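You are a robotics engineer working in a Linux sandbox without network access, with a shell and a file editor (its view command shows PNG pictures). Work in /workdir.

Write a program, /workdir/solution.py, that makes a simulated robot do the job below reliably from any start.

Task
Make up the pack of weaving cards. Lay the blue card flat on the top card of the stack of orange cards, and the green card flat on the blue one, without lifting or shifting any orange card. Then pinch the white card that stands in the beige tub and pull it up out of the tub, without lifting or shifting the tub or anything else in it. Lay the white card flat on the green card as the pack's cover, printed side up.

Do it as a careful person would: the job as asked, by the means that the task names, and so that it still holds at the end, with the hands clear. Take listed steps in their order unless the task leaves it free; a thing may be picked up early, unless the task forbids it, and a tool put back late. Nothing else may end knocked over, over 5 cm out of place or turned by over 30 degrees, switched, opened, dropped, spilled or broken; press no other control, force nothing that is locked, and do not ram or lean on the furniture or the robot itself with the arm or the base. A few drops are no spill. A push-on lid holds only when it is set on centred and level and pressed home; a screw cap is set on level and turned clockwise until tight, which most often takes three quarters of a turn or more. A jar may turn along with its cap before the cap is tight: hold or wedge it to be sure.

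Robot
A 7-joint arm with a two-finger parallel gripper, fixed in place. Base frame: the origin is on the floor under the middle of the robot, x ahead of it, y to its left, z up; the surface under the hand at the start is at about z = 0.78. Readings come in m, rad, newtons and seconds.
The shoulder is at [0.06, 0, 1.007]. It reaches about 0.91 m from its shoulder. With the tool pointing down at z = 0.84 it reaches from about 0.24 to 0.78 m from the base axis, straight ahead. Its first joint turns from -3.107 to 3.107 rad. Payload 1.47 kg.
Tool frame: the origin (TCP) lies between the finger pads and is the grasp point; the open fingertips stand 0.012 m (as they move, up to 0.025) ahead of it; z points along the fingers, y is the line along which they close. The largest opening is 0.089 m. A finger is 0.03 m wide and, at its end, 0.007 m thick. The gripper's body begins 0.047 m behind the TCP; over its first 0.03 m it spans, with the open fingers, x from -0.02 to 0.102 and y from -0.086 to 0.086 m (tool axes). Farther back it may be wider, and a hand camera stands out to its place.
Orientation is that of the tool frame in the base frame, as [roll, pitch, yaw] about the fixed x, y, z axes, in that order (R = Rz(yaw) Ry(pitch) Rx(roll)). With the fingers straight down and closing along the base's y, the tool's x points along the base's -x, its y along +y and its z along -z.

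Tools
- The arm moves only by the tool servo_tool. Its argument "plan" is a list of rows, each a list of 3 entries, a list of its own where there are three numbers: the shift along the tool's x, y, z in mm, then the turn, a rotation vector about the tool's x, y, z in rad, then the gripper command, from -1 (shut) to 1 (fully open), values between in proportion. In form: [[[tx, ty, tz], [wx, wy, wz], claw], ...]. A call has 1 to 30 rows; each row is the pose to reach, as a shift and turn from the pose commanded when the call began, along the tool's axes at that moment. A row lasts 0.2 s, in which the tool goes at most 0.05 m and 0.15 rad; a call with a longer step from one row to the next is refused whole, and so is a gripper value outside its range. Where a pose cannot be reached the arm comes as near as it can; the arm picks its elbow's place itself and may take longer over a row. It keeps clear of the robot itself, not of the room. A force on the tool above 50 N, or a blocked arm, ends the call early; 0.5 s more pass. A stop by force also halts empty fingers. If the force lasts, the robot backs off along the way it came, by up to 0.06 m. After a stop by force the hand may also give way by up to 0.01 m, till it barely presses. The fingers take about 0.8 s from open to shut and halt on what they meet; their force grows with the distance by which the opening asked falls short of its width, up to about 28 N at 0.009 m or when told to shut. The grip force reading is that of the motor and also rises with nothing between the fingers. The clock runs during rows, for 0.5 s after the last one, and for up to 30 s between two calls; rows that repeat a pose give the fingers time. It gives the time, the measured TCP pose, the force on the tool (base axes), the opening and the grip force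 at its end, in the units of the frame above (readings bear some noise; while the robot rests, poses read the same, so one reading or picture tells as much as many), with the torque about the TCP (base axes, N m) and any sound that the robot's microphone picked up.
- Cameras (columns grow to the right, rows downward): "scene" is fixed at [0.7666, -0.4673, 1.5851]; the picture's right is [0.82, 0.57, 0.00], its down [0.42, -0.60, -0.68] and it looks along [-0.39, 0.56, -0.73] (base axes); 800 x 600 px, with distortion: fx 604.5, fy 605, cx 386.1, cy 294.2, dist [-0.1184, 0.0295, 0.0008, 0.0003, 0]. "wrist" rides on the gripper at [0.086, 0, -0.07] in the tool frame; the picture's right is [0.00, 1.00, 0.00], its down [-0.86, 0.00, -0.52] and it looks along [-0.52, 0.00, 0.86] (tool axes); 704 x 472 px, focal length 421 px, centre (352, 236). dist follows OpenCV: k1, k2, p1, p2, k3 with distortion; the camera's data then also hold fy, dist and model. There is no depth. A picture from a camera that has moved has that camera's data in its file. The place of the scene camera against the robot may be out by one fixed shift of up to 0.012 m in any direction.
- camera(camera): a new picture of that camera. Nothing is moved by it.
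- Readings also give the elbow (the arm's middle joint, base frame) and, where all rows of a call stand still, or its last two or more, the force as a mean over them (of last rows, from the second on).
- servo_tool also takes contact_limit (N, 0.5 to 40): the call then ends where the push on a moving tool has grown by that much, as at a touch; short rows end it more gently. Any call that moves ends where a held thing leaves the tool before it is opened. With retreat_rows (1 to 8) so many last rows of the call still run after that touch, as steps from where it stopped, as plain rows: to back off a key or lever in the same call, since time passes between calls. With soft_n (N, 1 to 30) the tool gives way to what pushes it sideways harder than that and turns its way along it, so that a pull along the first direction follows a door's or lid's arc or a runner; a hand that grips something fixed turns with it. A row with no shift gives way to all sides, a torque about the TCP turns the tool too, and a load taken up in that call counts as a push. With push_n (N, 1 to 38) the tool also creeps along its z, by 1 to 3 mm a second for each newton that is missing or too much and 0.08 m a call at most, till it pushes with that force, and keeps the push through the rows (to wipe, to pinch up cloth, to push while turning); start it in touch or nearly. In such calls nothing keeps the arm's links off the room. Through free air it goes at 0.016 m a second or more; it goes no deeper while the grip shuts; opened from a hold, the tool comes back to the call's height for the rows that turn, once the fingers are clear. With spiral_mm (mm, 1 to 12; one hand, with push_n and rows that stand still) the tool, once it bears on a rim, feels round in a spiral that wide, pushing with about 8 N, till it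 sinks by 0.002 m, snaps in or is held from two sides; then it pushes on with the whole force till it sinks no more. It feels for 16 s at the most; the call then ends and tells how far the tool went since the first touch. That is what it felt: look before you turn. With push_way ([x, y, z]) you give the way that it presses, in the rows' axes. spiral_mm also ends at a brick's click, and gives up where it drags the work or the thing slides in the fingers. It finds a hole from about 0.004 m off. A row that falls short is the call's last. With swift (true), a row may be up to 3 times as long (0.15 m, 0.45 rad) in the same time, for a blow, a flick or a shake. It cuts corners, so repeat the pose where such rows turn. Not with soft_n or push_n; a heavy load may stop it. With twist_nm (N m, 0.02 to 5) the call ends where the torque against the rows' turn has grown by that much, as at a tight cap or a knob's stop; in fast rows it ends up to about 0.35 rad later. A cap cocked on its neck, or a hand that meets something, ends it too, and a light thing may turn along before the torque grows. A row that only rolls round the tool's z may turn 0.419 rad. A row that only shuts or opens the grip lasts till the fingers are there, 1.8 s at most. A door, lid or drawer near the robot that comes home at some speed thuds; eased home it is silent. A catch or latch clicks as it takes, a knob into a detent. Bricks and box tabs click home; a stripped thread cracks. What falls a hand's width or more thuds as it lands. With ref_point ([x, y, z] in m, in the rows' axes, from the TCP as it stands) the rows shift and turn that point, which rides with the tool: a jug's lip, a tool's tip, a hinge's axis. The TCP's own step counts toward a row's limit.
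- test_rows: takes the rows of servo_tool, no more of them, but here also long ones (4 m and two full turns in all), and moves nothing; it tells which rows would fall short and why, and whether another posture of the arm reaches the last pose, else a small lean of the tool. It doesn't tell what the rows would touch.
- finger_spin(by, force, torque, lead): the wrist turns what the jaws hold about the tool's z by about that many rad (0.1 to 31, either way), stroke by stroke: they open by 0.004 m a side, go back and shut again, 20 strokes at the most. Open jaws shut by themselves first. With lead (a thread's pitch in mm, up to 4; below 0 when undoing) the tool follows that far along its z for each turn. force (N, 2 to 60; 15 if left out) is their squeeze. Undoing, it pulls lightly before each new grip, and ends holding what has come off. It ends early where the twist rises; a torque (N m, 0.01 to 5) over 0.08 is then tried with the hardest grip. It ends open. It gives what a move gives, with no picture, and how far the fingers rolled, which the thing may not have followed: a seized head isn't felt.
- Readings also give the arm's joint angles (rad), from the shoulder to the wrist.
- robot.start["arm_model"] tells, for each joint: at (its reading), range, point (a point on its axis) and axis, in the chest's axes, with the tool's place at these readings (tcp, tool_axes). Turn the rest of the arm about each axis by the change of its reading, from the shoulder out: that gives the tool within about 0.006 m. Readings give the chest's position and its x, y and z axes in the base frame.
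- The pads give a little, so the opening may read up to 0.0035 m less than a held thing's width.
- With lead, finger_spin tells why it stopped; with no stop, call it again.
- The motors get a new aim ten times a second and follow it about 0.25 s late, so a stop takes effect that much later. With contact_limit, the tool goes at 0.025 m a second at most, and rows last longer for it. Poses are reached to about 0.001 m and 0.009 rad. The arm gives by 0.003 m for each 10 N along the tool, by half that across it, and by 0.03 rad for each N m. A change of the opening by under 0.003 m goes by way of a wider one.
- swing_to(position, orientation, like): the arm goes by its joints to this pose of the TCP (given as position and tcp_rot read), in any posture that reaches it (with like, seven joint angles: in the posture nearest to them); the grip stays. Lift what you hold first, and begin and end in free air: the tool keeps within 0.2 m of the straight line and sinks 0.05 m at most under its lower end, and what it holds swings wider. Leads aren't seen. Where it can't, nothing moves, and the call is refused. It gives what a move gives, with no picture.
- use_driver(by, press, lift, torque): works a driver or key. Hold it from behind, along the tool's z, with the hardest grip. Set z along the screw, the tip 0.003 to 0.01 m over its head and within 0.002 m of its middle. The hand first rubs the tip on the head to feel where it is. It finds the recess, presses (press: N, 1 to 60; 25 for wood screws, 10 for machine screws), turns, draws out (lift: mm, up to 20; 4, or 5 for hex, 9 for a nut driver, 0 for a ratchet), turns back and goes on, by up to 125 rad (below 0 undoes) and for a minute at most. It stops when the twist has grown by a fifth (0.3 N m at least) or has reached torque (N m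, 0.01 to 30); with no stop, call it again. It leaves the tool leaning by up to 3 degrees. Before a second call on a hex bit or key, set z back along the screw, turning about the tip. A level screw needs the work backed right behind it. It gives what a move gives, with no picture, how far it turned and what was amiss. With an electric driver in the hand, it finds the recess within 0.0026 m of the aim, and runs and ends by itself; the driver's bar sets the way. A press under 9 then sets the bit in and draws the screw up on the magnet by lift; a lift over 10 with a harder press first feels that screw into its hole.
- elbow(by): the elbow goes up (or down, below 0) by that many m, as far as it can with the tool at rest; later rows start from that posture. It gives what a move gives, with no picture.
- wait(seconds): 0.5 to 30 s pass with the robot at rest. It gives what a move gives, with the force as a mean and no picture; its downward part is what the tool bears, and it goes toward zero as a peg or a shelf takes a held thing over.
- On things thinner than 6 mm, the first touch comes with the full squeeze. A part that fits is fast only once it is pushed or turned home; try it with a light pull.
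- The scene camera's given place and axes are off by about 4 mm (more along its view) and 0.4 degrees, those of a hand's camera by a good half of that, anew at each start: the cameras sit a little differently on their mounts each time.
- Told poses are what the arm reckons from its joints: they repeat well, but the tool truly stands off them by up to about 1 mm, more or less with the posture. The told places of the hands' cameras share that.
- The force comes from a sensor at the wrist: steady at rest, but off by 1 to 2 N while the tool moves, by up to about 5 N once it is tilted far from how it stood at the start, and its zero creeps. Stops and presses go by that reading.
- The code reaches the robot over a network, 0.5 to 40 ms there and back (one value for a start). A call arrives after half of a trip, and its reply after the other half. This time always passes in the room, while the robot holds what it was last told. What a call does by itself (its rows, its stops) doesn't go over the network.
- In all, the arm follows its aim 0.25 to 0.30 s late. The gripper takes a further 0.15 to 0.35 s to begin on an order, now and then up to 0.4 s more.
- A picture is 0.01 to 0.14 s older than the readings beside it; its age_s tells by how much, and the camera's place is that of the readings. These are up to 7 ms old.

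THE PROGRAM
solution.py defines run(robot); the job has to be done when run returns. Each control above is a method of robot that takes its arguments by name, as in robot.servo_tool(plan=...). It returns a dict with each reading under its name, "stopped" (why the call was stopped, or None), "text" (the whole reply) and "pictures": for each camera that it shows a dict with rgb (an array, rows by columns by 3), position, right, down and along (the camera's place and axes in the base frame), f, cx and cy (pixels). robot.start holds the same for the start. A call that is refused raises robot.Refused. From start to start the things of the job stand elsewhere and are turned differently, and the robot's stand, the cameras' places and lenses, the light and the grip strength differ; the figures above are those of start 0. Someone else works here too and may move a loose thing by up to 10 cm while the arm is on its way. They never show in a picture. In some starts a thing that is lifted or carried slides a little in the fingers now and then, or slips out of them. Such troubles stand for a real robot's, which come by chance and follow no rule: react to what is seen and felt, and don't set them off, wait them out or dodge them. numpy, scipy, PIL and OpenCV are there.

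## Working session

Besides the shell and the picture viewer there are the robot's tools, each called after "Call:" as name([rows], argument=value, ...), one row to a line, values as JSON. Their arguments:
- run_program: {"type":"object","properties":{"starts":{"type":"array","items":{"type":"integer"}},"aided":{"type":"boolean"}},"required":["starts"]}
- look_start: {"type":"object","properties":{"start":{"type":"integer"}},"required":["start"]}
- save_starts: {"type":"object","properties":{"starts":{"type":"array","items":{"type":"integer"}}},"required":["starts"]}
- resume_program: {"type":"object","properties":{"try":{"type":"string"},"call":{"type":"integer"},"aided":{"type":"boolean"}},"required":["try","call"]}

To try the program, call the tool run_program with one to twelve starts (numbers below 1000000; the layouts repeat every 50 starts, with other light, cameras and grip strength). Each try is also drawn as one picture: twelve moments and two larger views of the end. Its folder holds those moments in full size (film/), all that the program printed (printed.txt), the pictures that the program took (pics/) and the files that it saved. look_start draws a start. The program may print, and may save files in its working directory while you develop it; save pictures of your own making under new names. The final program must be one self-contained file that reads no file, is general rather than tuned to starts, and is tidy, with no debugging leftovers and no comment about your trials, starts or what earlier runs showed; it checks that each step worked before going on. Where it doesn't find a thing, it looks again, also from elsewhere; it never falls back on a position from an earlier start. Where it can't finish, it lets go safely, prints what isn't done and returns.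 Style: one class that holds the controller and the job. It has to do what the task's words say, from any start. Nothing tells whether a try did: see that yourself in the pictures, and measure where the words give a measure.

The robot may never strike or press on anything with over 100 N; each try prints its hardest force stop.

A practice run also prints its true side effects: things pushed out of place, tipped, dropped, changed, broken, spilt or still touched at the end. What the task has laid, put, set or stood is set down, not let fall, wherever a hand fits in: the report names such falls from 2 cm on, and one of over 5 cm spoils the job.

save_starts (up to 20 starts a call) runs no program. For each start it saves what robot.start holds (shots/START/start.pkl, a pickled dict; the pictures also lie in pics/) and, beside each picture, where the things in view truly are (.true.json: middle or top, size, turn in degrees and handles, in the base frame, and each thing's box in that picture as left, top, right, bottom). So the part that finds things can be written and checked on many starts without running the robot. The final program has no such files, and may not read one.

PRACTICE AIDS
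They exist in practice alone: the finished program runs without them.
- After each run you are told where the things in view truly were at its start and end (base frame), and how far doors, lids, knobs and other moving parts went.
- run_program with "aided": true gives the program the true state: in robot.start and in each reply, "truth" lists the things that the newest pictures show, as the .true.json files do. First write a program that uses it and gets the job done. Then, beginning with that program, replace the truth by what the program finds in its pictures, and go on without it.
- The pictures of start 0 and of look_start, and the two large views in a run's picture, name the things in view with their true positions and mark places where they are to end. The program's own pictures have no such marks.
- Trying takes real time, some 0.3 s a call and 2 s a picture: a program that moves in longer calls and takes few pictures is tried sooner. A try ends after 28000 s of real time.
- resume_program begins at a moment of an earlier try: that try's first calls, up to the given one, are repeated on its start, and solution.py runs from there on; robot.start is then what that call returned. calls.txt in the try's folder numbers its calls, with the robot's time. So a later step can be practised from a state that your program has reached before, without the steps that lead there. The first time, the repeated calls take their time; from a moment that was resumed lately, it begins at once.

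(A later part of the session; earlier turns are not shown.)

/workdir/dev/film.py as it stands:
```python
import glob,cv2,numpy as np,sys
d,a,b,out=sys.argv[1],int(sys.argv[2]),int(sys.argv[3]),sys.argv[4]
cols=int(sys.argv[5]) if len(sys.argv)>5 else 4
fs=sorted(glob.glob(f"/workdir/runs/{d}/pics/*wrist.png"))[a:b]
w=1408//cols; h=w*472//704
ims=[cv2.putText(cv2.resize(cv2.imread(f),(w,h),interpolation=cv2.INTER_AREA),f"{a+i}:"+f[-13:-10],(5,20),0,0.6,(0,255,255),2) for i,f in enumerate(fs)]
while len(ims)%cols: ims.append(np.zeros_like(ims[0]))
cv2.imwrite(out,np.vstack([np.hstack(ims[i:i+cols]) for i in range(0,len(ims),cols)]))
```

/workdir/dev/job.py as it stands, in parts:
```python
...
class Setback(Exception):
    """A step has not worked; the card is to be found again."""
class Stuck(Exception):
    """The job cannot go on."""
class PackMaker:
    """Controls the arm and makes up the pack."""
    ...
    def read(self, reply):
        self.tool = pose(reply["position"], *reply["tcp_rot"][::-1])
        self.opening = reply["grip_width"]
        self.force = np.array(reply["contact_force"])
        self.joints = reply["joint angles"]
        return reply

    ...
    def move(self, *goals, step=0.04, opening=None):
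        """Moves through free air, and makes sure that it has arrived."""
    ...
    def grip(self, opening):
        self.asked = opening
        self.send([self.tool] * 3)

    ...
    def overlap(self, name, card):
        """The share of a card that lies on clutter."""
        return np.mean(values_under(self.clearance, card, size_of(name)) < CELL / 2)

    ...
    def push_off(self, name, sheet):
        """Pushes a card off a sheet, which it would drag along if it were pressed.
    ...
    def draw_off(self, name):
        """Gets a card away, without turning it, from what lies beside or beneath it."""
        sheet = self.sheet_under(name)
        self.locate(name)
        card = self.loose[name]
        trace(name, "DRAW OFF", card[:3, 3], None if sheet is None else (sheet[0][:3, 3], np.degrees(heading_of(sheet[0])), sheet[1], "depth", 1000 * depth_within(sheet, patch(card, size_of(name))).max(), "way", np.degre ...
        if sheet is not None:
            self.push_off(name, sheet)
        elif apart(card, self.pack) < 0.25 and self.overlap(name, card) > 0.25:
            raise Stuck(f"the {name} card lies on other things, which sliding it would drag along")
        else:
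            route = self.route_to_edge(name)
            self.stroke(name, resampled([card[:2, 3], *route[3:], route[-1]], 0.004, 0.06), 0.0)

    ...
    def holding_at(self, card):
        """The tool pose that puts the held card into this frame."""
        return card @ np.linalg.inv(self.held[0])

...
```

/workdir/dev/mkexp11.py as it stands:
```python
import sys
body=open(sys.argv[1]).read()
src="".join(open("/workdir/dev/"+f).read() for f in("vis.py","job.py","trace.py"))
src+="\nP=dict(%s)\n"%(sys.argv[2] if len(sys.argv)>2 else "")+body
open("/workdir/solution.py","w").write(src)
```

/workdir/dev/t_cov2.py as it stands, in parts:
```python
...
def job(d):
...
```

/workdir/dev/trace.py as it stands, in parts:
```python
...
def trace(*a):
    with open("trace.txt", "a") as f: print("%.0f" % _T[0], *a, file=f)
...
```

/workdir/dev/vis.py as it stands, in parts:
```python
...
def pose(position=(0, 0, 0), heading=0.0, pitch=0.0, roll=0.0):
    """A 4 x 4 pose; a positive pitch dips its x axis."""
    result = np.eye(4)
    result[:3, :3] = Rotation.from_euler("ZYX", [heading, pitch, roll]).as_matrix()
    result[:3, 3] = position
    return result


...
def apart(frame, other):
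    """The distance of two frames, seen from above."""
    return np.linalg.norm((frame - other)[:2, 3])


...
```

```bash
cd /workdir && for d in runs/074_*; do echo $d; grep -A1 "DRAW OFF" $d/trace.txt | cut -c1-200; grep -h "STOP\|PRINT" $d/trace.txt | cut -c1-160; done
```

```text
runs/074_start200
36 blue DRAW OFF [0.542 0.303 0.781] (array([0.632, 0.273, 0.78 ]), np.float64(-2.119941635191491), (0.118, 0.176), 'depth', np.float64(5.646250029185341), 'way', np.float64(157.97323672572753))
54 blue at [0.516 0.312 0.781] inset 247.4 skew 20.7 berth [0.31 0.32] table 0.7800 overlap 0.00 room 28
270 PRINT The pack is made up: blue, green and the white cover.
runs/074_start211
32 blue DRAW OFF [0.48  0.286 0.781] (array([0.582, 0.321, 0.78 ]), np.float64(-2.057116032525367), (0.118, 0.176), 'depth', np.float64(-0.19761538850976423), 'way', np.float64(149.20064286639496))
52 blue at [0.459 0.3   0.781] inset 239.2 skew 32.2 berth [0.26 0.37] table 0.7800 overlap 0.00 room 30
111 PRINT The blue card: the fingers have missed it.
279 PRINT The pack is made up: blue, green and the white cover.
runs/074_start212
32 blue DRAW OFF [0.54  0.389 0.781] (array([0.632, 0.371, 0.78 ]), np.float64(-2.107837577875015), (0.118, 0.176), 'depth', np.float64(-2.556749007674053), 'way', np.float64(173.27964259435169))
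50 blue at [0.517 0.391 0.781] inset 247.8 skew 6.7 berth [0.31 0.45] table 0.7800 overlap 0.00 room 32
221 PRINT The pack is made up: blue, green and the white cover.
runs/074_start217
33 blue DRAW OFF [0.528 0.185 0.781] (array([0.634, 0.271, 0.78 ]), np.float64(-1.963387092439386), (0.118, 0.176), 'depth', np.float64(-2.101881755164514), 'way', np.float64(131.13752566838585))
52 blue at [0.511 0.204 0.781] inset 240.2 skew -41.4 berth [0.31 0.37] table 0.7800 overlap 0.00 room 27
260 PRINT The pack is made up: blue, green and the white cover.
runs/074_start218
103 green DRAW OFF [0.534 0.156 0.781] None
114 green at [0.495 0.194 0.781] inset 224.8 skew 1.3 berth [0.31 0.38] table 0.7798 overlap 0.00 room 53
238 PRINT The pack is made up: blue, green and the white cover.
runs/074_start225
35 blue DRAW OFF [0.529 0.328 0.781] None
46 blue at [0.494 0.364 0.781] inset 224.6 skew 16.6 berth [0.31 0.41] table 0.7802 overlap 0.00 room 37
105 STOP in row 4: the force on the tool changed by as much as  [0.7259, 0.2699, 0.8154] [0.1, 0.4, 0.6] [0.045, 0.84, 0.463, 1.484, -0.848, 0.565, 0.84] []
215 PRINT The pack is made up: blue, green and the white cover.
runs/074_start234
100 green DRAW OFF [0.496 0.382 0.781] (array([0.582, 0.372, 0.78 ]), np.float64(-2.1056683239062717), (0.118, 0.176), 'depth', np.float64(15.310475254663503), 'way', np.float64(-143.42318288466004))
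120 green at [0.452 0.351 0.781] inset 232.5 skew -33.4 berth [0.26 0.35] table 0.7804 overlap 0.00 room 37
165 PRINT The green card: it has moved.
269 PRINT The pack is made up: blue, green and the white cover.
runs/074_start95
81 green DRAW OFF [0.558 0.251 0.78 ] None
92 green at [0.5   0.251 0.78 ] inset 229.7 skew 18.2 berth [0.31 0.32] table 0.7796 overlap 0.00 room 47
208 PRINT The pack is made up: blue, green and the white cover.
```

```bash
cd /workdir; for s in 200:36:54 211:32:52 212:32:50 234:100:120; do IFS=: read n a b <<< "$s"; echo == $n; awk -v a=$a -v b=$b '$1>=a && $1<=b' runs/074_start$n/joints.txt | sed -E 's/\] \[[^]]*\] \[[^]]*\] \[/] [/' ; done; cat runs/074_start211/trace.txt | sed -n 4,16p | cut -c1-150
```

```text
== 200
36.5 [0.5417, 0.3034, 0.9003] [-0.3, 0.2, 0.2] 0.02 0.1
39.8 [0.5822, 0.2871, 0.835] [-0.1, 0.0, 0.3] 0.0041 0.1
41.1 [0.5823, 0.287, 0.8201] [-0.2, -0.1, -0.2] 0.0041 0.0
43.2 [0.5832, 0.2873, 0.8058] [-1.5, -0.6, 5.7] 0.0041 0.1
48.6 [0.5631, 0.2951, 0.8039] [1.6, 0.2, 4.6] 0.0489 0.4
50.2 [0.5615, 0.2948, 0.8123] [0.1, 0.0, -0.2] 0.0484 0.1
51.3 [0.5614, 0.295, 0.8997] [-0.1, -0.4, -0.1] 0.0484 0.0
52.7 [0.5021, 0.3187, 0.9701] [-0.5, -0.4, -0.1] 0.0484 0.1
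53.8 [0.5009, 0.3207, 0.9004] [0.0, 0.3, -0.2] 0.0196 0.1
== 211
32.4 [0.4805, 0.2869, 0.8999] [-0.1, 0.1, -0.3] 0.0196 0.1
34.9 [0.519, 0.2632, 0.835] [0.0, -0.1, -0.1] 0.0033 0.1
36.2 [0.5183, 0.2642, 0.8208] [0.5, 0.1, -0.3] 0.0033 0.1
38.4 [0.5188, 0.2643, 0.8051] [-0.3, -0.3, 2.2] 0.0033 0.1
40.5 [0.519, 0.2645, 0.805] [0.0, -0.2, 5.1] 0.0033 0.1
45.8 [0.5013, 0.2749, 0.8031] [1.3, -1.2, 5.5] 0.0488 0.3
47.3 [0.4993, 0.2754, 0.8129] [-0.1, 0.1, -0.3] 0.0484 0.1
49.2 [0.5, 0.2746, 0.8988] [0.3, 0.0, -0.3] 0.0484 0.0
50.5 [0.442, 0.3082, 0.9695] [0.1, 0.0, 0.2] 0.0484 0.1
51.5 [0.442, 0.3098, 0.9008] [0.0, 0.5, 0.3] 0.0205 0.1
== 212
35.1 [0.5828, 0.3848, 0.8359] [-0.2, -0.2, 0.2] 0.0044 0.0
36.5 [0.5827, 0.3832, 0.8194] [0.1, -0.3, 0.3] 0.0044 0.1
38.7 [0.5833, 0.3838, 0.8055] [-0.8, -0.9, 5.4] 0.0044 0.1
44.1 [0.5626, 0.3861, 0.8036] [1.1, -0.7, 5.8] 0.0481 0.8
45.7 [0.5609, 0.3864, 0.8124] [-0.1, 0.0, 0.0] 0.0477 0.0
46.9 [0.5608, 0.3854, 0.8993] [0.2, -0.4, 0.0] 0.0477 0.1
48.5 [0.4955, 0.394, 0.9705] [0.0, 0.0, 0.3] 0.0477 0.1
49.5 [0.4966, 0.3949, 0.9005] [0.0, -0.1, 0.4] 0.0195 0.1
== 234
100.2 [0.496, 0.3826, 0.8999] [-0.2, 0.0, -0.4] 0.02 0.1
103.0 [0.5313, 0.4084, 0.8256] [0.0, 0.0, 0.1] 0.0044 0.1
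104.4 [0.5304, 0.4078, 0.8088] [-0.3, 0.1, -0.4] 0.0044 0.0
106.6 [0.5313, 0.4087, 0.8065] [-1.2, -1.0, 5.3] 0.0044 0.1
112.0 [0.5148, 0.3959, 0.8039] [-0.2, 0.2, 5.2] 0.0488 1.4
113.6 [0.5137, 0.3944, 0.8122] [0.0, 0.2, -0.2] 0.0484 0.0
114.7 [0.5138, 0.3941, 0.8999] [0.1, -0.4, -0.4] 0.0484 0.1
116.1 [0.5135, 0.3944, 1.0505] [0.0, 0.2, -0.9] 0.0484 0.0
118.4 [0.4608, 0.3559, 1.051] [-0.4, -0.1, -0.2] 0.0484 0.0
119.7 [0.4605, 0.3565, 0.9004] [-0.2, 0.6, -0.8] 0.0204 0.1
32 blue DRAW OFF [0.48  0.286 0.781] (array([0.582, 0.321, 0.78 ]), np.float64(-2.057116032525367), (0.118, 0.176), 'depth', np.float64(-0.19761538850
52 blue at [0.459 0.3   0.781] inset 239.2 skew 32.2 berth [0.26 0.37] table 0.7800 overlap 0.00 room 30
66 blue at [0.359 0.329 0.78 ] inset 139.5 skew 0.7 berth [0.26 0.37] table 0.7792 overlap 0.00 room 44
80 blue at [0.266 0.367 0.78 ] inset 46.5 skew 0.6 berth [0.26 0.37] table 0.7792 overlap 0.00 room 68
90 blue at [0.233 0.367 0.78 ] inset 13.6 skew 0.5 berth [0.26 0.37] table 0.7792 overlap 0.00 room 68
99 blue at [0.228 0.367 0.78 ] inset 7.9 skew -0.2 berth [0.26 0.37] table 0.7792 overlap 0.00 room 68
107 before pinch [0.035 0.919 0.   ] q 1.00
111 pinch 0.0519 of 0.0584 [-0.5  1.6  0.5]
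111 PRINT The blue card: the fingers have missed it.
118 blue at [0.264 0.289 0.78 ] inset 43.8 skew -0.7 berth [0.26 0.37] table 0.7792 overlap 0.04 room 0
132 blue at [0.237 0.358 0.78 ] inset 17.0 skew 0.1 berth [0.26 0.37] table 0.7792 overlap 0.00 room 59
140 blue at [0.227 0.359 0.78 ] inset 7.1 skew 0.0 berth [0.26 0.37] table 0.7792 overlap 0.00 room 60
146 before pinch [-0.412  0.779  0.   ] q 1.00
```

```bash
cd /workdir && cat > dev/exp12.py <<'E'
_carry = PackMaker.carry
_done = []
def _c(self, name):
    if _done or name != P["name"]: return _carry(self, name)
    _done.append(1)
    base = self.loose["green"] if P["on"] == "green" else self.pack
    self.move(self.holding_at(pose((*(base[:2, 3] + P["off"]), self.table + P.get("h", 0.03)), P.get("hd", 0.1))))
    trace("TEST drop")
    w = self.held[1][1]
    self.grip(w + 0.011); self.grip(w - 0.008)
    raise Setback("test drop")
PackMaker.carry = _c
def run(robot):
    robot.start["pictures"] = robot.camera(camera="wrist")["pictures"]
    m = PackMaker(robot); m.to_lay = P["lay"]; m.run()
E
python3 dev/mkexp11.py dev/exp12.py "name='blue',on='pack',off=(-0.15,0.03),hd=0.3,lay=['blue']"
```

```text
(no output)
```

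Call:
resume_program(try="069_start46", call=2)

```text
start 46: the program ran to its end; ended at 221 s after 150 calls; force stops 0; side effects: stock card doesn't lie flat; picture: runs/075_start46/film.png
truly, at the start (base frame, m): blue card blank middle [0.404, 0.554, 0.78], turned -33.0 degrees; weaving card middle [0.749, 0.271, 0.789], turned -83.0 degrees; green card blank middle [0.511, 0.366, 0.78], turned 22.0 degrees; pasteboard stock card middle [0.327, -0.084, 0.845], turned 62.0 degrees; waste tub middle [0.34, -0.06, 0.828], turned -28.0 degrees; brass bead bangle middle [0.34, -0.06, 0.787], turned -28.0 degrees; bead box lid middle [0.671, 0.123, 0.805], turned to -0.0 degrees (shut 0.0, open 170.0); red bead box middle [0.671, 0.12, 0.792], turned -91.0 degrees; threading chart middle [0.633, 0.32, 0.78], its own corners [[0.577, 0.41, 0.78], [0.571, 0.234, 0.78], [0.689, 0.23, 0.78], [0.695, 0.406, 0.78]], 100% lying open
truly, at the end (base frame, m): blue card blank middle [0.748, 0.271, 0.79], turned 7.0 degrees; weaving card middle [0.749, 0.271, 0.789], turned -83.0 degrees; green card blank middle [0.511, 0.366, 0.78], turned 22.0 degrees; pasteboard stock card middle [0.327, -0.084, 0.845], turned 62.0 degrees; waste tub middle [0.34, -0.06, 0.828], turned -28.0 degrees; weaving card middle [0.749, 0.271, 0.789], turned -83.0 degrees; weaving card middle [0.751, 0.27, 0.784], turned -82.0 degrees; weaving card middle [0.752, 0.27, 0.783], turned -80.0 degrees; weaving card middle [0.753, 0.269, 0.781], turned -77.0 degrees; weaving card middle [0.753, 0.269, 0.78], turned -73.0 degrees; threading chart middle [0.618, 0.322, 0.78], its own corners [[0.553, 0.405, 0.78], [0.566, 0.23, 0.781], [0.683, 0.238, 0.78], [0.671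, 0.413, 0.78]], 100% lying open; bead box lid middle [0.671, 0.123, 0.805], turned to -0.0 degrees (shut 0.0, open 170.0); clear seed bead bag middle [0.782, 0.182, 0.783], turned -90.0 degrees; red bead box middle [0.671, 0.12, 0.792], turned -91.0 degrees; drop spindle middle [0.77, 0.479, 0.796], turned -13.0 degrees; old shell piece bag middle [0.786, 0.373, 0.786], turned -90.0 degrees
truly, parts that move: bead box lid turns from 0 (shut) to 170 (open) degrees: -0 at the start, -0 to -0 on the way, -0 at the end
The blue card: test drop.
The pack is made up: blue, green and the white cover.
```

```bash
cd /workdir && r=$(ls -t runs | head -1); sed -n '/TEST/,$p' runs/$r/trace.txt | sed 's/np.float64//g;s/array//g' | cut -c1-170 | head -30; python3 dev/film.py $r 14 30 /tmp/f.png 4
```

```text
74 TEST drop
77 PRINT The blue card: test drop.
98 blue DRAW OFF [0.596 0.302 0.781] (([0.632, 0.321, 0.78 ]), (-2.0698446096470966), (0.118, 0.176), 'depth', (56.49411673251975), 'way', (-162.3951872320495))
128 blue DRAW OFF [0.554 0.287 0.781] (([0.621, 0.322, 0.78 ]), (3.6183394515019556), (0.118, 0.176), 'depth', (23.11196598578319), 'way', (-168.3604433057397))
147 blue at [0.517 0.269 0.781] inset 246.7 skew -13.1 berth [0.31 0.36] table 0.7801 overlap 0.00 room 28
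161 blue at [0.427 0.296 0.781] inset 157.4 skew 0.4 berth [0.31 0.36] table 0.7801 overlap 0.00 room 36
175 blue at [0.34  0.341 0.781] inset 70.3 skew 0.4 berth [0.31 0.36] table 0.7801 overlap 0.00 room 50
186 blue at [0.289 0.355 0.781] inset 18.9 skew 0.9 berth [0.31 0.36] table 0.7801 overlap 0.00 room 64
195 blue at [0.28  0.356 0.781] inset 9.3 skew -0.1 berth [0.31 0.36] table 0.7801 overlap 0.00 room 65
201 before pinch [0.091 0.214 0.   ] q 1.00
205 pinch 0.0608 of 0.0612 [ 0.4 -1.5 -0.8]
207 hold [ 0.942 -0.685  0.93 ] [ 0.011 -0.102  0.05 ] q 1.00 w 0.0608
212 hold [-0.103  0.013 -2.677] [-0.044  3.193 -0.003] q 1.00 w 0.0608
212 dip 10.0 lacking -0.5
213 hold [ 0.062 -0.001  0.137] [-0.208  0.17   0.081] q 1.00 w 0.0608
213 dip 10.0 lacking -0.2
214 down [-0.367  0.958 -0.244] [ 0.6 -1.4 -0.9] [0.035, 0.806, 0.44, 1.566, -1.035, 0.452, 1.019]
219 on pack top orange None
219 laid blue [(([-0.475, -0.073,  0.   ]), 0, 0.98)]
221 PRINT The pack is made up: blue, green and the white cover.
```

View /tmp/f.png

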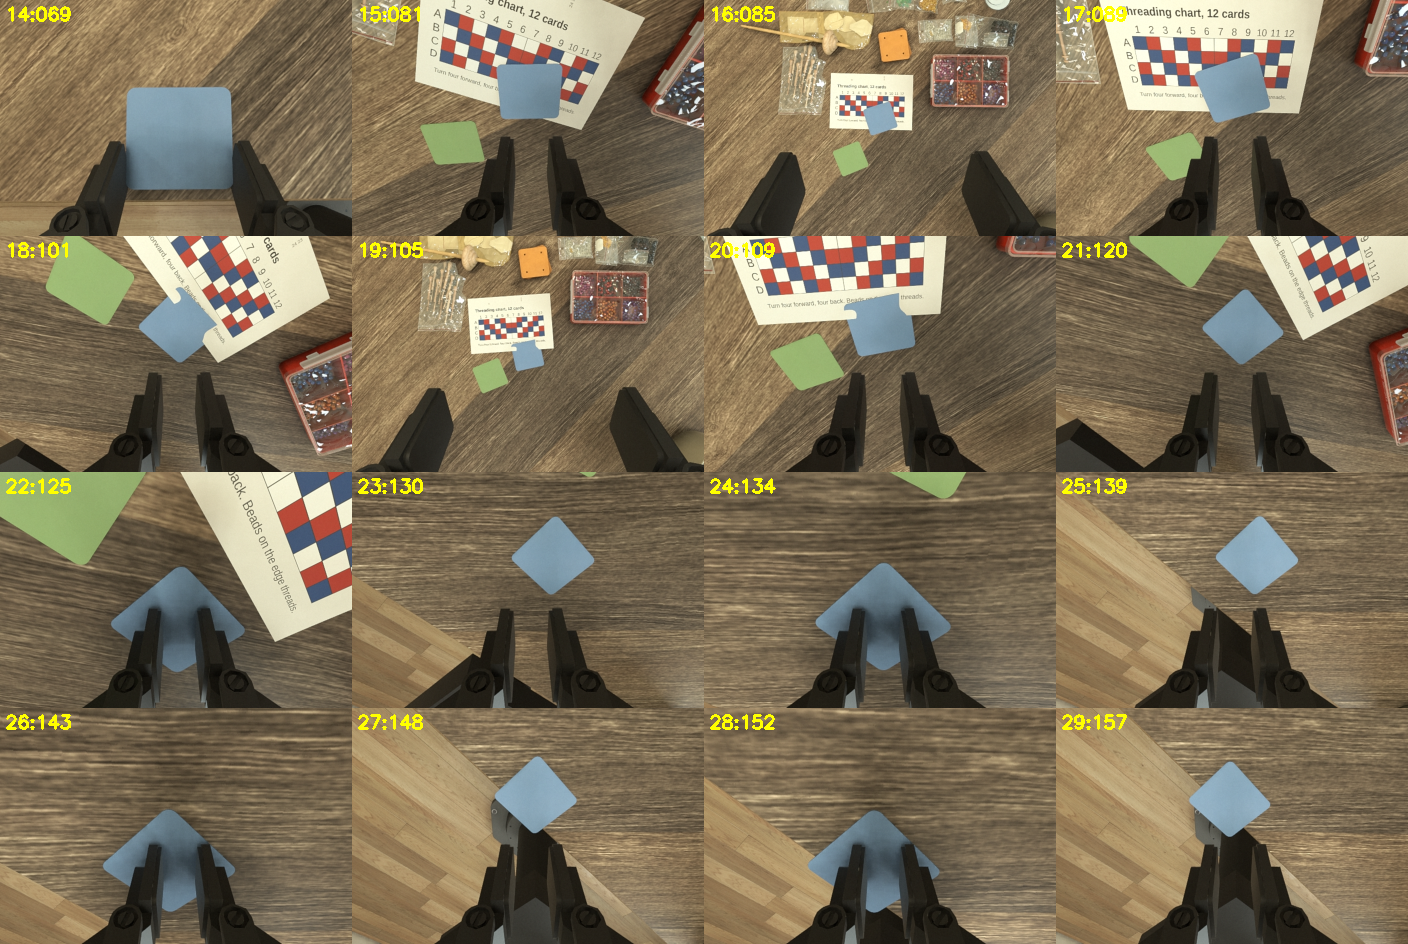

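```bash
cd /workdir; python3 dev/mkexp11.py dev/exp12.py "name='blue',on='green',off=(-0.012,0.01),hd=0.1,lay=['blue']"
```

```text
(no output)
```

Call:
resume_program(try="069_start46", call=2)

```text
start 46: the program ran to its end; ended at 200 s after 142 calls; force stops 0; side effects: stock card doesn't lie flat; picture: runs/076_start46/film.png
truly, at the start (base frame, m): blue card blank middle [0.404, 0.554, 0.78], turned -33.0 degrees; weaving card middle [0.749, 0.271, 0.789], turned -83.0 degrees; green card blank middle [0.511, 0.366, 0.78], turned 22.0 degrees; pasteboard stock card middle [0.327, -0.084, 0.845], turned 62.0 degrees; waste tub middle [0.34, -0.06, 0.828], turned -28.0 degrees; brass bead bangle middle [0.34, -0.06, 0.787], turned -28.0 degrees; bead box lid middle [0.671, 0.123, 0.805], turned to -0.0 degrees (shut 0.0, open 170.0); red bead box middle [0.671, 0.12, 0.792], turned -91.0 degrees; threading chart middle [0.633, 0.32, 0.78], its own corners [[0.577, 0.41, 0.78], [0.571, 0.234, 0.78], [0.689, 0.23, 0.78], [0.695, 0.406, 0.78]], 100% lying open
truly, at the end (base frame, m): blue card blank middle [0.748, 0.27, 0.79], turned 7.0 degrees; weaving card middle [0.749, 0.271, 0.789], turned -83.0 degrees; green card blank middle [0.294, 0.358, 0.78], turned 14.0 degrees; pasteboard stock card middle [0.327, -0.084, 0.845], turned 62.0 degrees; waste tub middle [0.34, -0.06, 0.828], turned -28.0 degrees; weaving card middle [0.749, 0.271, 0.789], turned -83.0 degrees; weaving card middle [0.75, 0.271, 0.787], turned -84.0 degrees; weaving card middle [0.751, 0.27, 0.784], turned -82.0 degrees; weaving card middle [0.752, 0.27, 0.783], turned -80.0 degrees; weaving card middle [0.753, 0.269, 0.781], turned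 -77.0 degrees; weaving card middle [0.753, 0.269, 0.78], turned -73.0 degrees; threading chart middle [0.633, 0.32, 0.78], its own corners [[0.577, 0.41, 0.78], [0.571, 0.234, 0.78], [0.689, 0.23, 0.78], [0.695, 0.406, 0.78]], 100% lying open; bead box lid middle [0.671, 0.123, 0.805], turned to -0.0 degrees (shut 0.0, open 170.0); clear seed bead bag middle [0.782, 0.182, 0.783], turned -90.0 degrees; red bead box middle [0.671, 0.12, 0.792], turned -91.0 degrees; drop spindle middle [0.77, 0.479, 0.796], turned -13.0 degrees
truly, parts that move: bead box lid turns from 0 (shut) to 170 (open) degrees: -0 at the start, -0 to -0 on the way, -0 at the end
The blue card: test drop.
The pack is made up: blue, green and the white cover.
```

```bash
cd /workdir && r=$(ls -t runs | head -1); sed -n '/TEST/,$p' runs/$r/trace.txt | sed 's/np.float64//g;s/array//g' | cut -c1-170 | head -14; python3 dev/film.py $r 15 27 /tmp/f.png 4; python3 dev/mkexp11.py dev/exp12.py "name='blue',on='pack',off=(-0.085,-0.005),hd=0.12,h=0.045,lay=['blue']"
```

```text
72 TEST drop
75 PRINT The blue card: test drop.
93 blue DRAW OFF [0.494 0.376 0.781] (([0.51 , 0.366, 0.781]), (21.82751850810793), (0.0584, 0.0612), 'depth', (27.27244375227687), 'way', (-173.7420629962697))
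122 blue DRAW OFF [0.458 0.372 0.781] (([0.51 , 0.366, 0.781]), (21.82751850810793), (0.0584, 0.0612), 'depth', (11.905232189506673), 'way', (-172.453751184249))
140 blue at [0.427 0.367 0.781] inset 156.6 skew -8.7 berth [0.31 0.37] table 0.7803 overlap 0.00 room 23
154 blue at [0.313 0.37  0.781] inset 42.7 skew -1.0 berth [0.31 0.37] table 0.7803 overlap 0.00 room 79
164 blue at [0.28  0.37  0.781] inset 10.3 skew -0.3 berth [0.31 0.37] table 0.7803 overlap 0.00 room 79
172 blue at [0.278 0.37  0.781] inset 7.8 skew 0.2 berth [0.31 0.37] table 0.7803 overlap 0.00 room 79
179 before pinch [0.175 0.153 0.   ] q 1.00
184 pinch 0.0608 of 0.0612 [ 0.3 -1.6 -0.8]
186 hold [ 0.429 -0.421  1.583] [-1.207  0.661  0.513] q 1.00 w 0.0608
191 hold [-0.054 -0.007 -1.299] [-0.067  2.041 -0.214] q 1.00 w 0.0608
191 dip 12.5 lacking -0.1
192 hold [ 0.094 -0.074  0.058] [0.361 0.189 0.015] q 1.00 w 0.0608
```

View /tmp/f.png

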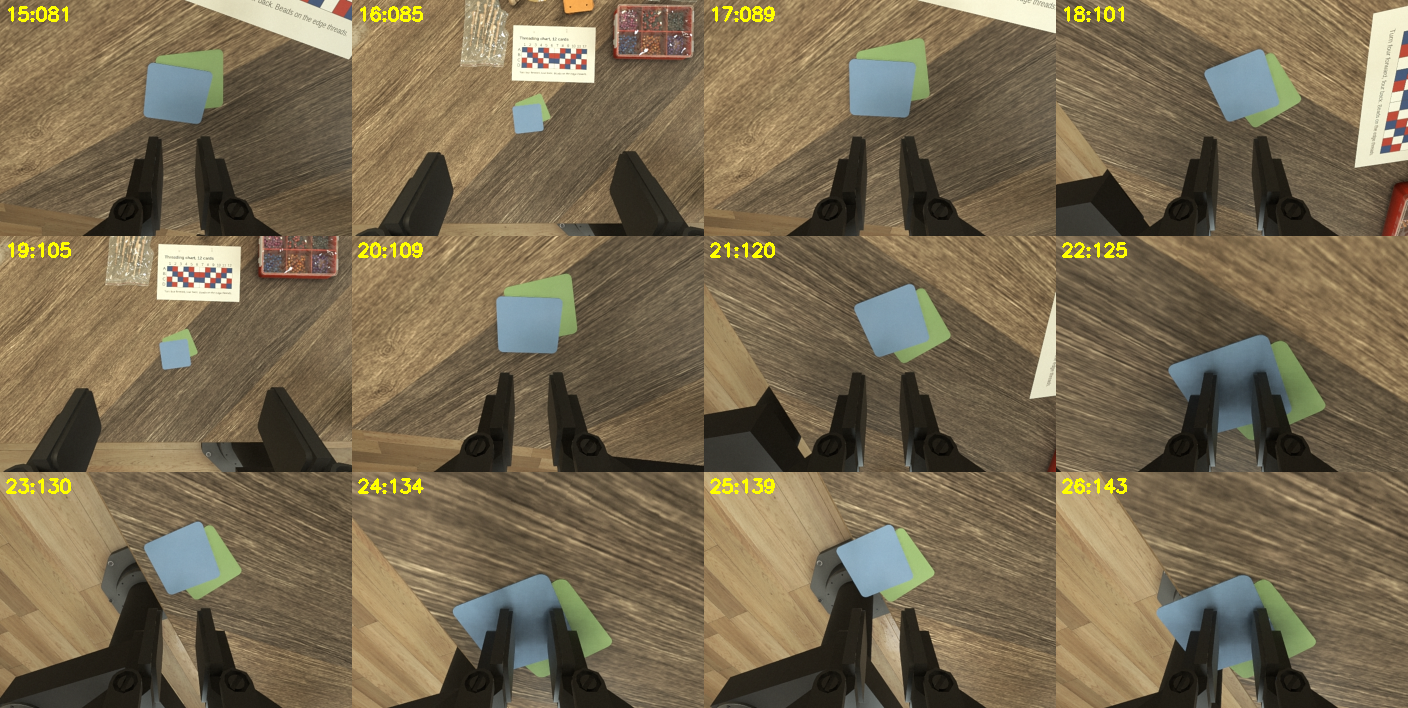

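```bash
cd /workdir && python3 - <<'E'
j=open('dev/job.py').read()
a='''        if sheet is not None:
            self.push_off(name, sheet)
        elif apart(card, self.pack) < 0.25 and self.overlap(name, card) > 0.25:
            raise Stuck(f"the {name} card lies on other things, which sliding it would drag along")
        else:
'''
b='''        covers_card = any(apart(card, other) < 0.03 for key, other in self.loose.items() if key != name)
        if covers_card or (sheet is None and apart(card, self.pack) < 0.25 and self.overlap(name, card) > 0.25):
            raise Stuck(f"the {name} card lies on something that would be dragged along with it")
        if sheet is not None:
            self.push_off(name, sheet)
        else:
'''
assert j.count(a)==1
open('dev/job.py','w').write(j.replace(a,b))
E
python3 dev/mkexp11.py dev/exp12.py "name='blue',on='pack',off=(-0.085,-0.005),hd=0.12,h=0.045,lay=['blue']"
```

```text
(no output)
```

Call:
resume_program(try="069_start46", call=2)

```text
start 46: the program ran to its end; ended at 324 s after 230 calls; force stops 0; side effects: jug was pushed out of place; stock card doesn't lie flat; picture: runs/077_start46/film.png
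truly, at the start (base frame, m): blue card blank middle [0.404, 0.554, 0.78], turned -33.0 degrees; weaving card middle [0.749, 0.271, 0.789], turned -83.0 degrees; green card blank middle [0.511, 0.366, 0.78], turned 22.0 degrees; pasteboard stock card middle [0.327, -0.084, 0.845], turned 62.0 degrees; waste tub middle [0.34, -0.06, 0.828], turned -28.0 degrees; brass bead bangle middle [0.34, -0.06, 0.787], turned -28.0 degrees; bead box lid middle [0.671, 0.123, 0.805], turned to -0.0 degrees (shut 0.0, open 170.0); red bead box middle [0.671, 0.12, 0.792], turned -91.0 degrees; threading chart middle [0.633, 0.32, 0.78], its own corners [[0.577, 0.41, 0.78], [0.571, 0.234, 0.78], [0.689, 0.23, 0.78], [0.695, 0.406, 0.78]], 100% lying open
truly, at the end (base frame, m): blue card blank middle [0.749, 0.27, 0.79], turned 7.0 degrees; weaving card middle [0.749, 0.271, 0.789], turned -83.0 degrees; green card blank middle [0.511, 0.366, 0.78], turned 22.0 degrees; pasteboard stock card middle [0.327, -0.084, 0.845], turned 62.0 degrees; waste tub middle [0.34, -0.06, 0.828], turned -28.0 degrees; weaving card middle [0.749, 0.271, 0.789], turned -83.0 degrees; weaving card middle [0.751, 0.27, 0.784], turned -82.0 degrees; weaving card middle [0.752, 0.27, 0.783], turned -80.0 degrees; weaving card middle [0.753, 0.269, 0.781], turned -77.0 degrees; weaving card middle [0.753, 0.269, 0.78], turned -73.0 degrees; threading chart middle [0.637, 0.297, 0.78], its own corners [[0.582, 0.387, 0.78], [0.573, 0.211, 0.78], [0.691, 0.206, 0.78], [0.7, 0.382, 0.78]], 100% lying open; bead box lid middle [0.672, 0.122, 0.805], turned to -0.0 degrees (shut 0.0, open 170.0); clear seed bead bag middle [0.782, 0.182, 0.783], turned -90.0 degrees; drop spindle middle [0.77,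 0.479, 0.796], turned -13.0 degrees; red bead box middle [0.672, 0.119, 0.792], turned -93.0 degrees; old shell piece bag middle [0.786, 0.373, 0.786], turned -90.0 degrees
truly, parts that move: bead box lid turns from 0 (shut) to 170 (open) degrees: -0 at the start, -0 to -0 on the way, -0 at the end; bead scale tare button slides from 0 (shut) to 2 (open) mm: -0 at the start, -0 to -0 on the way, -0 at the end
The blue card: test drop.
The blue card: the card has left the fingers.
The pack is made up: blue, green and the white cover.
```

```bash
cd /workdir && r=$(ls -t runs | head -1); sed -n '/TEST/,$p' runs/$r/trace.txt | sed 's/np.float64//g;s/array//g' | cut -c1-170 | head -14; python3 dev/film.py $r 15 31 /tmp/f.png 4
```

```text
73 TEST drop
76 PRINT The blue card: test drop.
85 on pack top orange [-0.032  0.024  0.494]
98 blue DRAW OFF [0.659 0.264 0.781] (([0.633, 0.321, 0.78 ]), (-1.7328552579744836), (0.118, 0.176), 'depth', (57.4258689016855), 'way', (-83.67812979144763))
139 blue at [ 0.658 -0.08   0.781] inset 390.0 skew -42.2 berth [ 0.31 -0.32] table 0.7803 overlap 0.00 room 27
153 blue at [ 0.593 -0.153  0.781] inset 324.5 skew -5.2 berth [ 0.31 -0.32] table 0.7803 overlap 0.00 room 27
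167 blue at [ 0.512 -0.207  0.781] inset 244.3 skew -1.2 berth [ 0.31 -0.32] table 0.7803 overlap 0.00 room 98
181 blue at [ 0.432 -0.258  0.781] inset 164.0 skew -1.0 berth [ 0.31 -0.32] table 0.7803 overlap 0.00 room 106
195 blue at [ 0.347 -0.302  0.781] inset 79.4 skew -1.1 berth [ 0.31 -0.32] table 0.7803 overlap 0.00 room 77
207 blue at [ 0.287 -0.315  0.781] inset 15.7 skew -1.3 berth [ 0.31 -0.32] table 0.7803 overlap 0.00 room 64
216 blue at [ 0.28  -0.315  0.781] inset 8.9 skew 0.2 berth [ 0.31 -0.32] table 0.7803 overlap 0.00 room 64
223 before pinch [ 0.299 -0.177  0.   ] q 1.00
227 pinch 0.0608 of 0.0612 [ 0.4 -1.6 -1. ]
235 hold [ 0.896  0.661 -3.317] [-0.144  3.621 -0.514] q 1.00 w 0.0608
```

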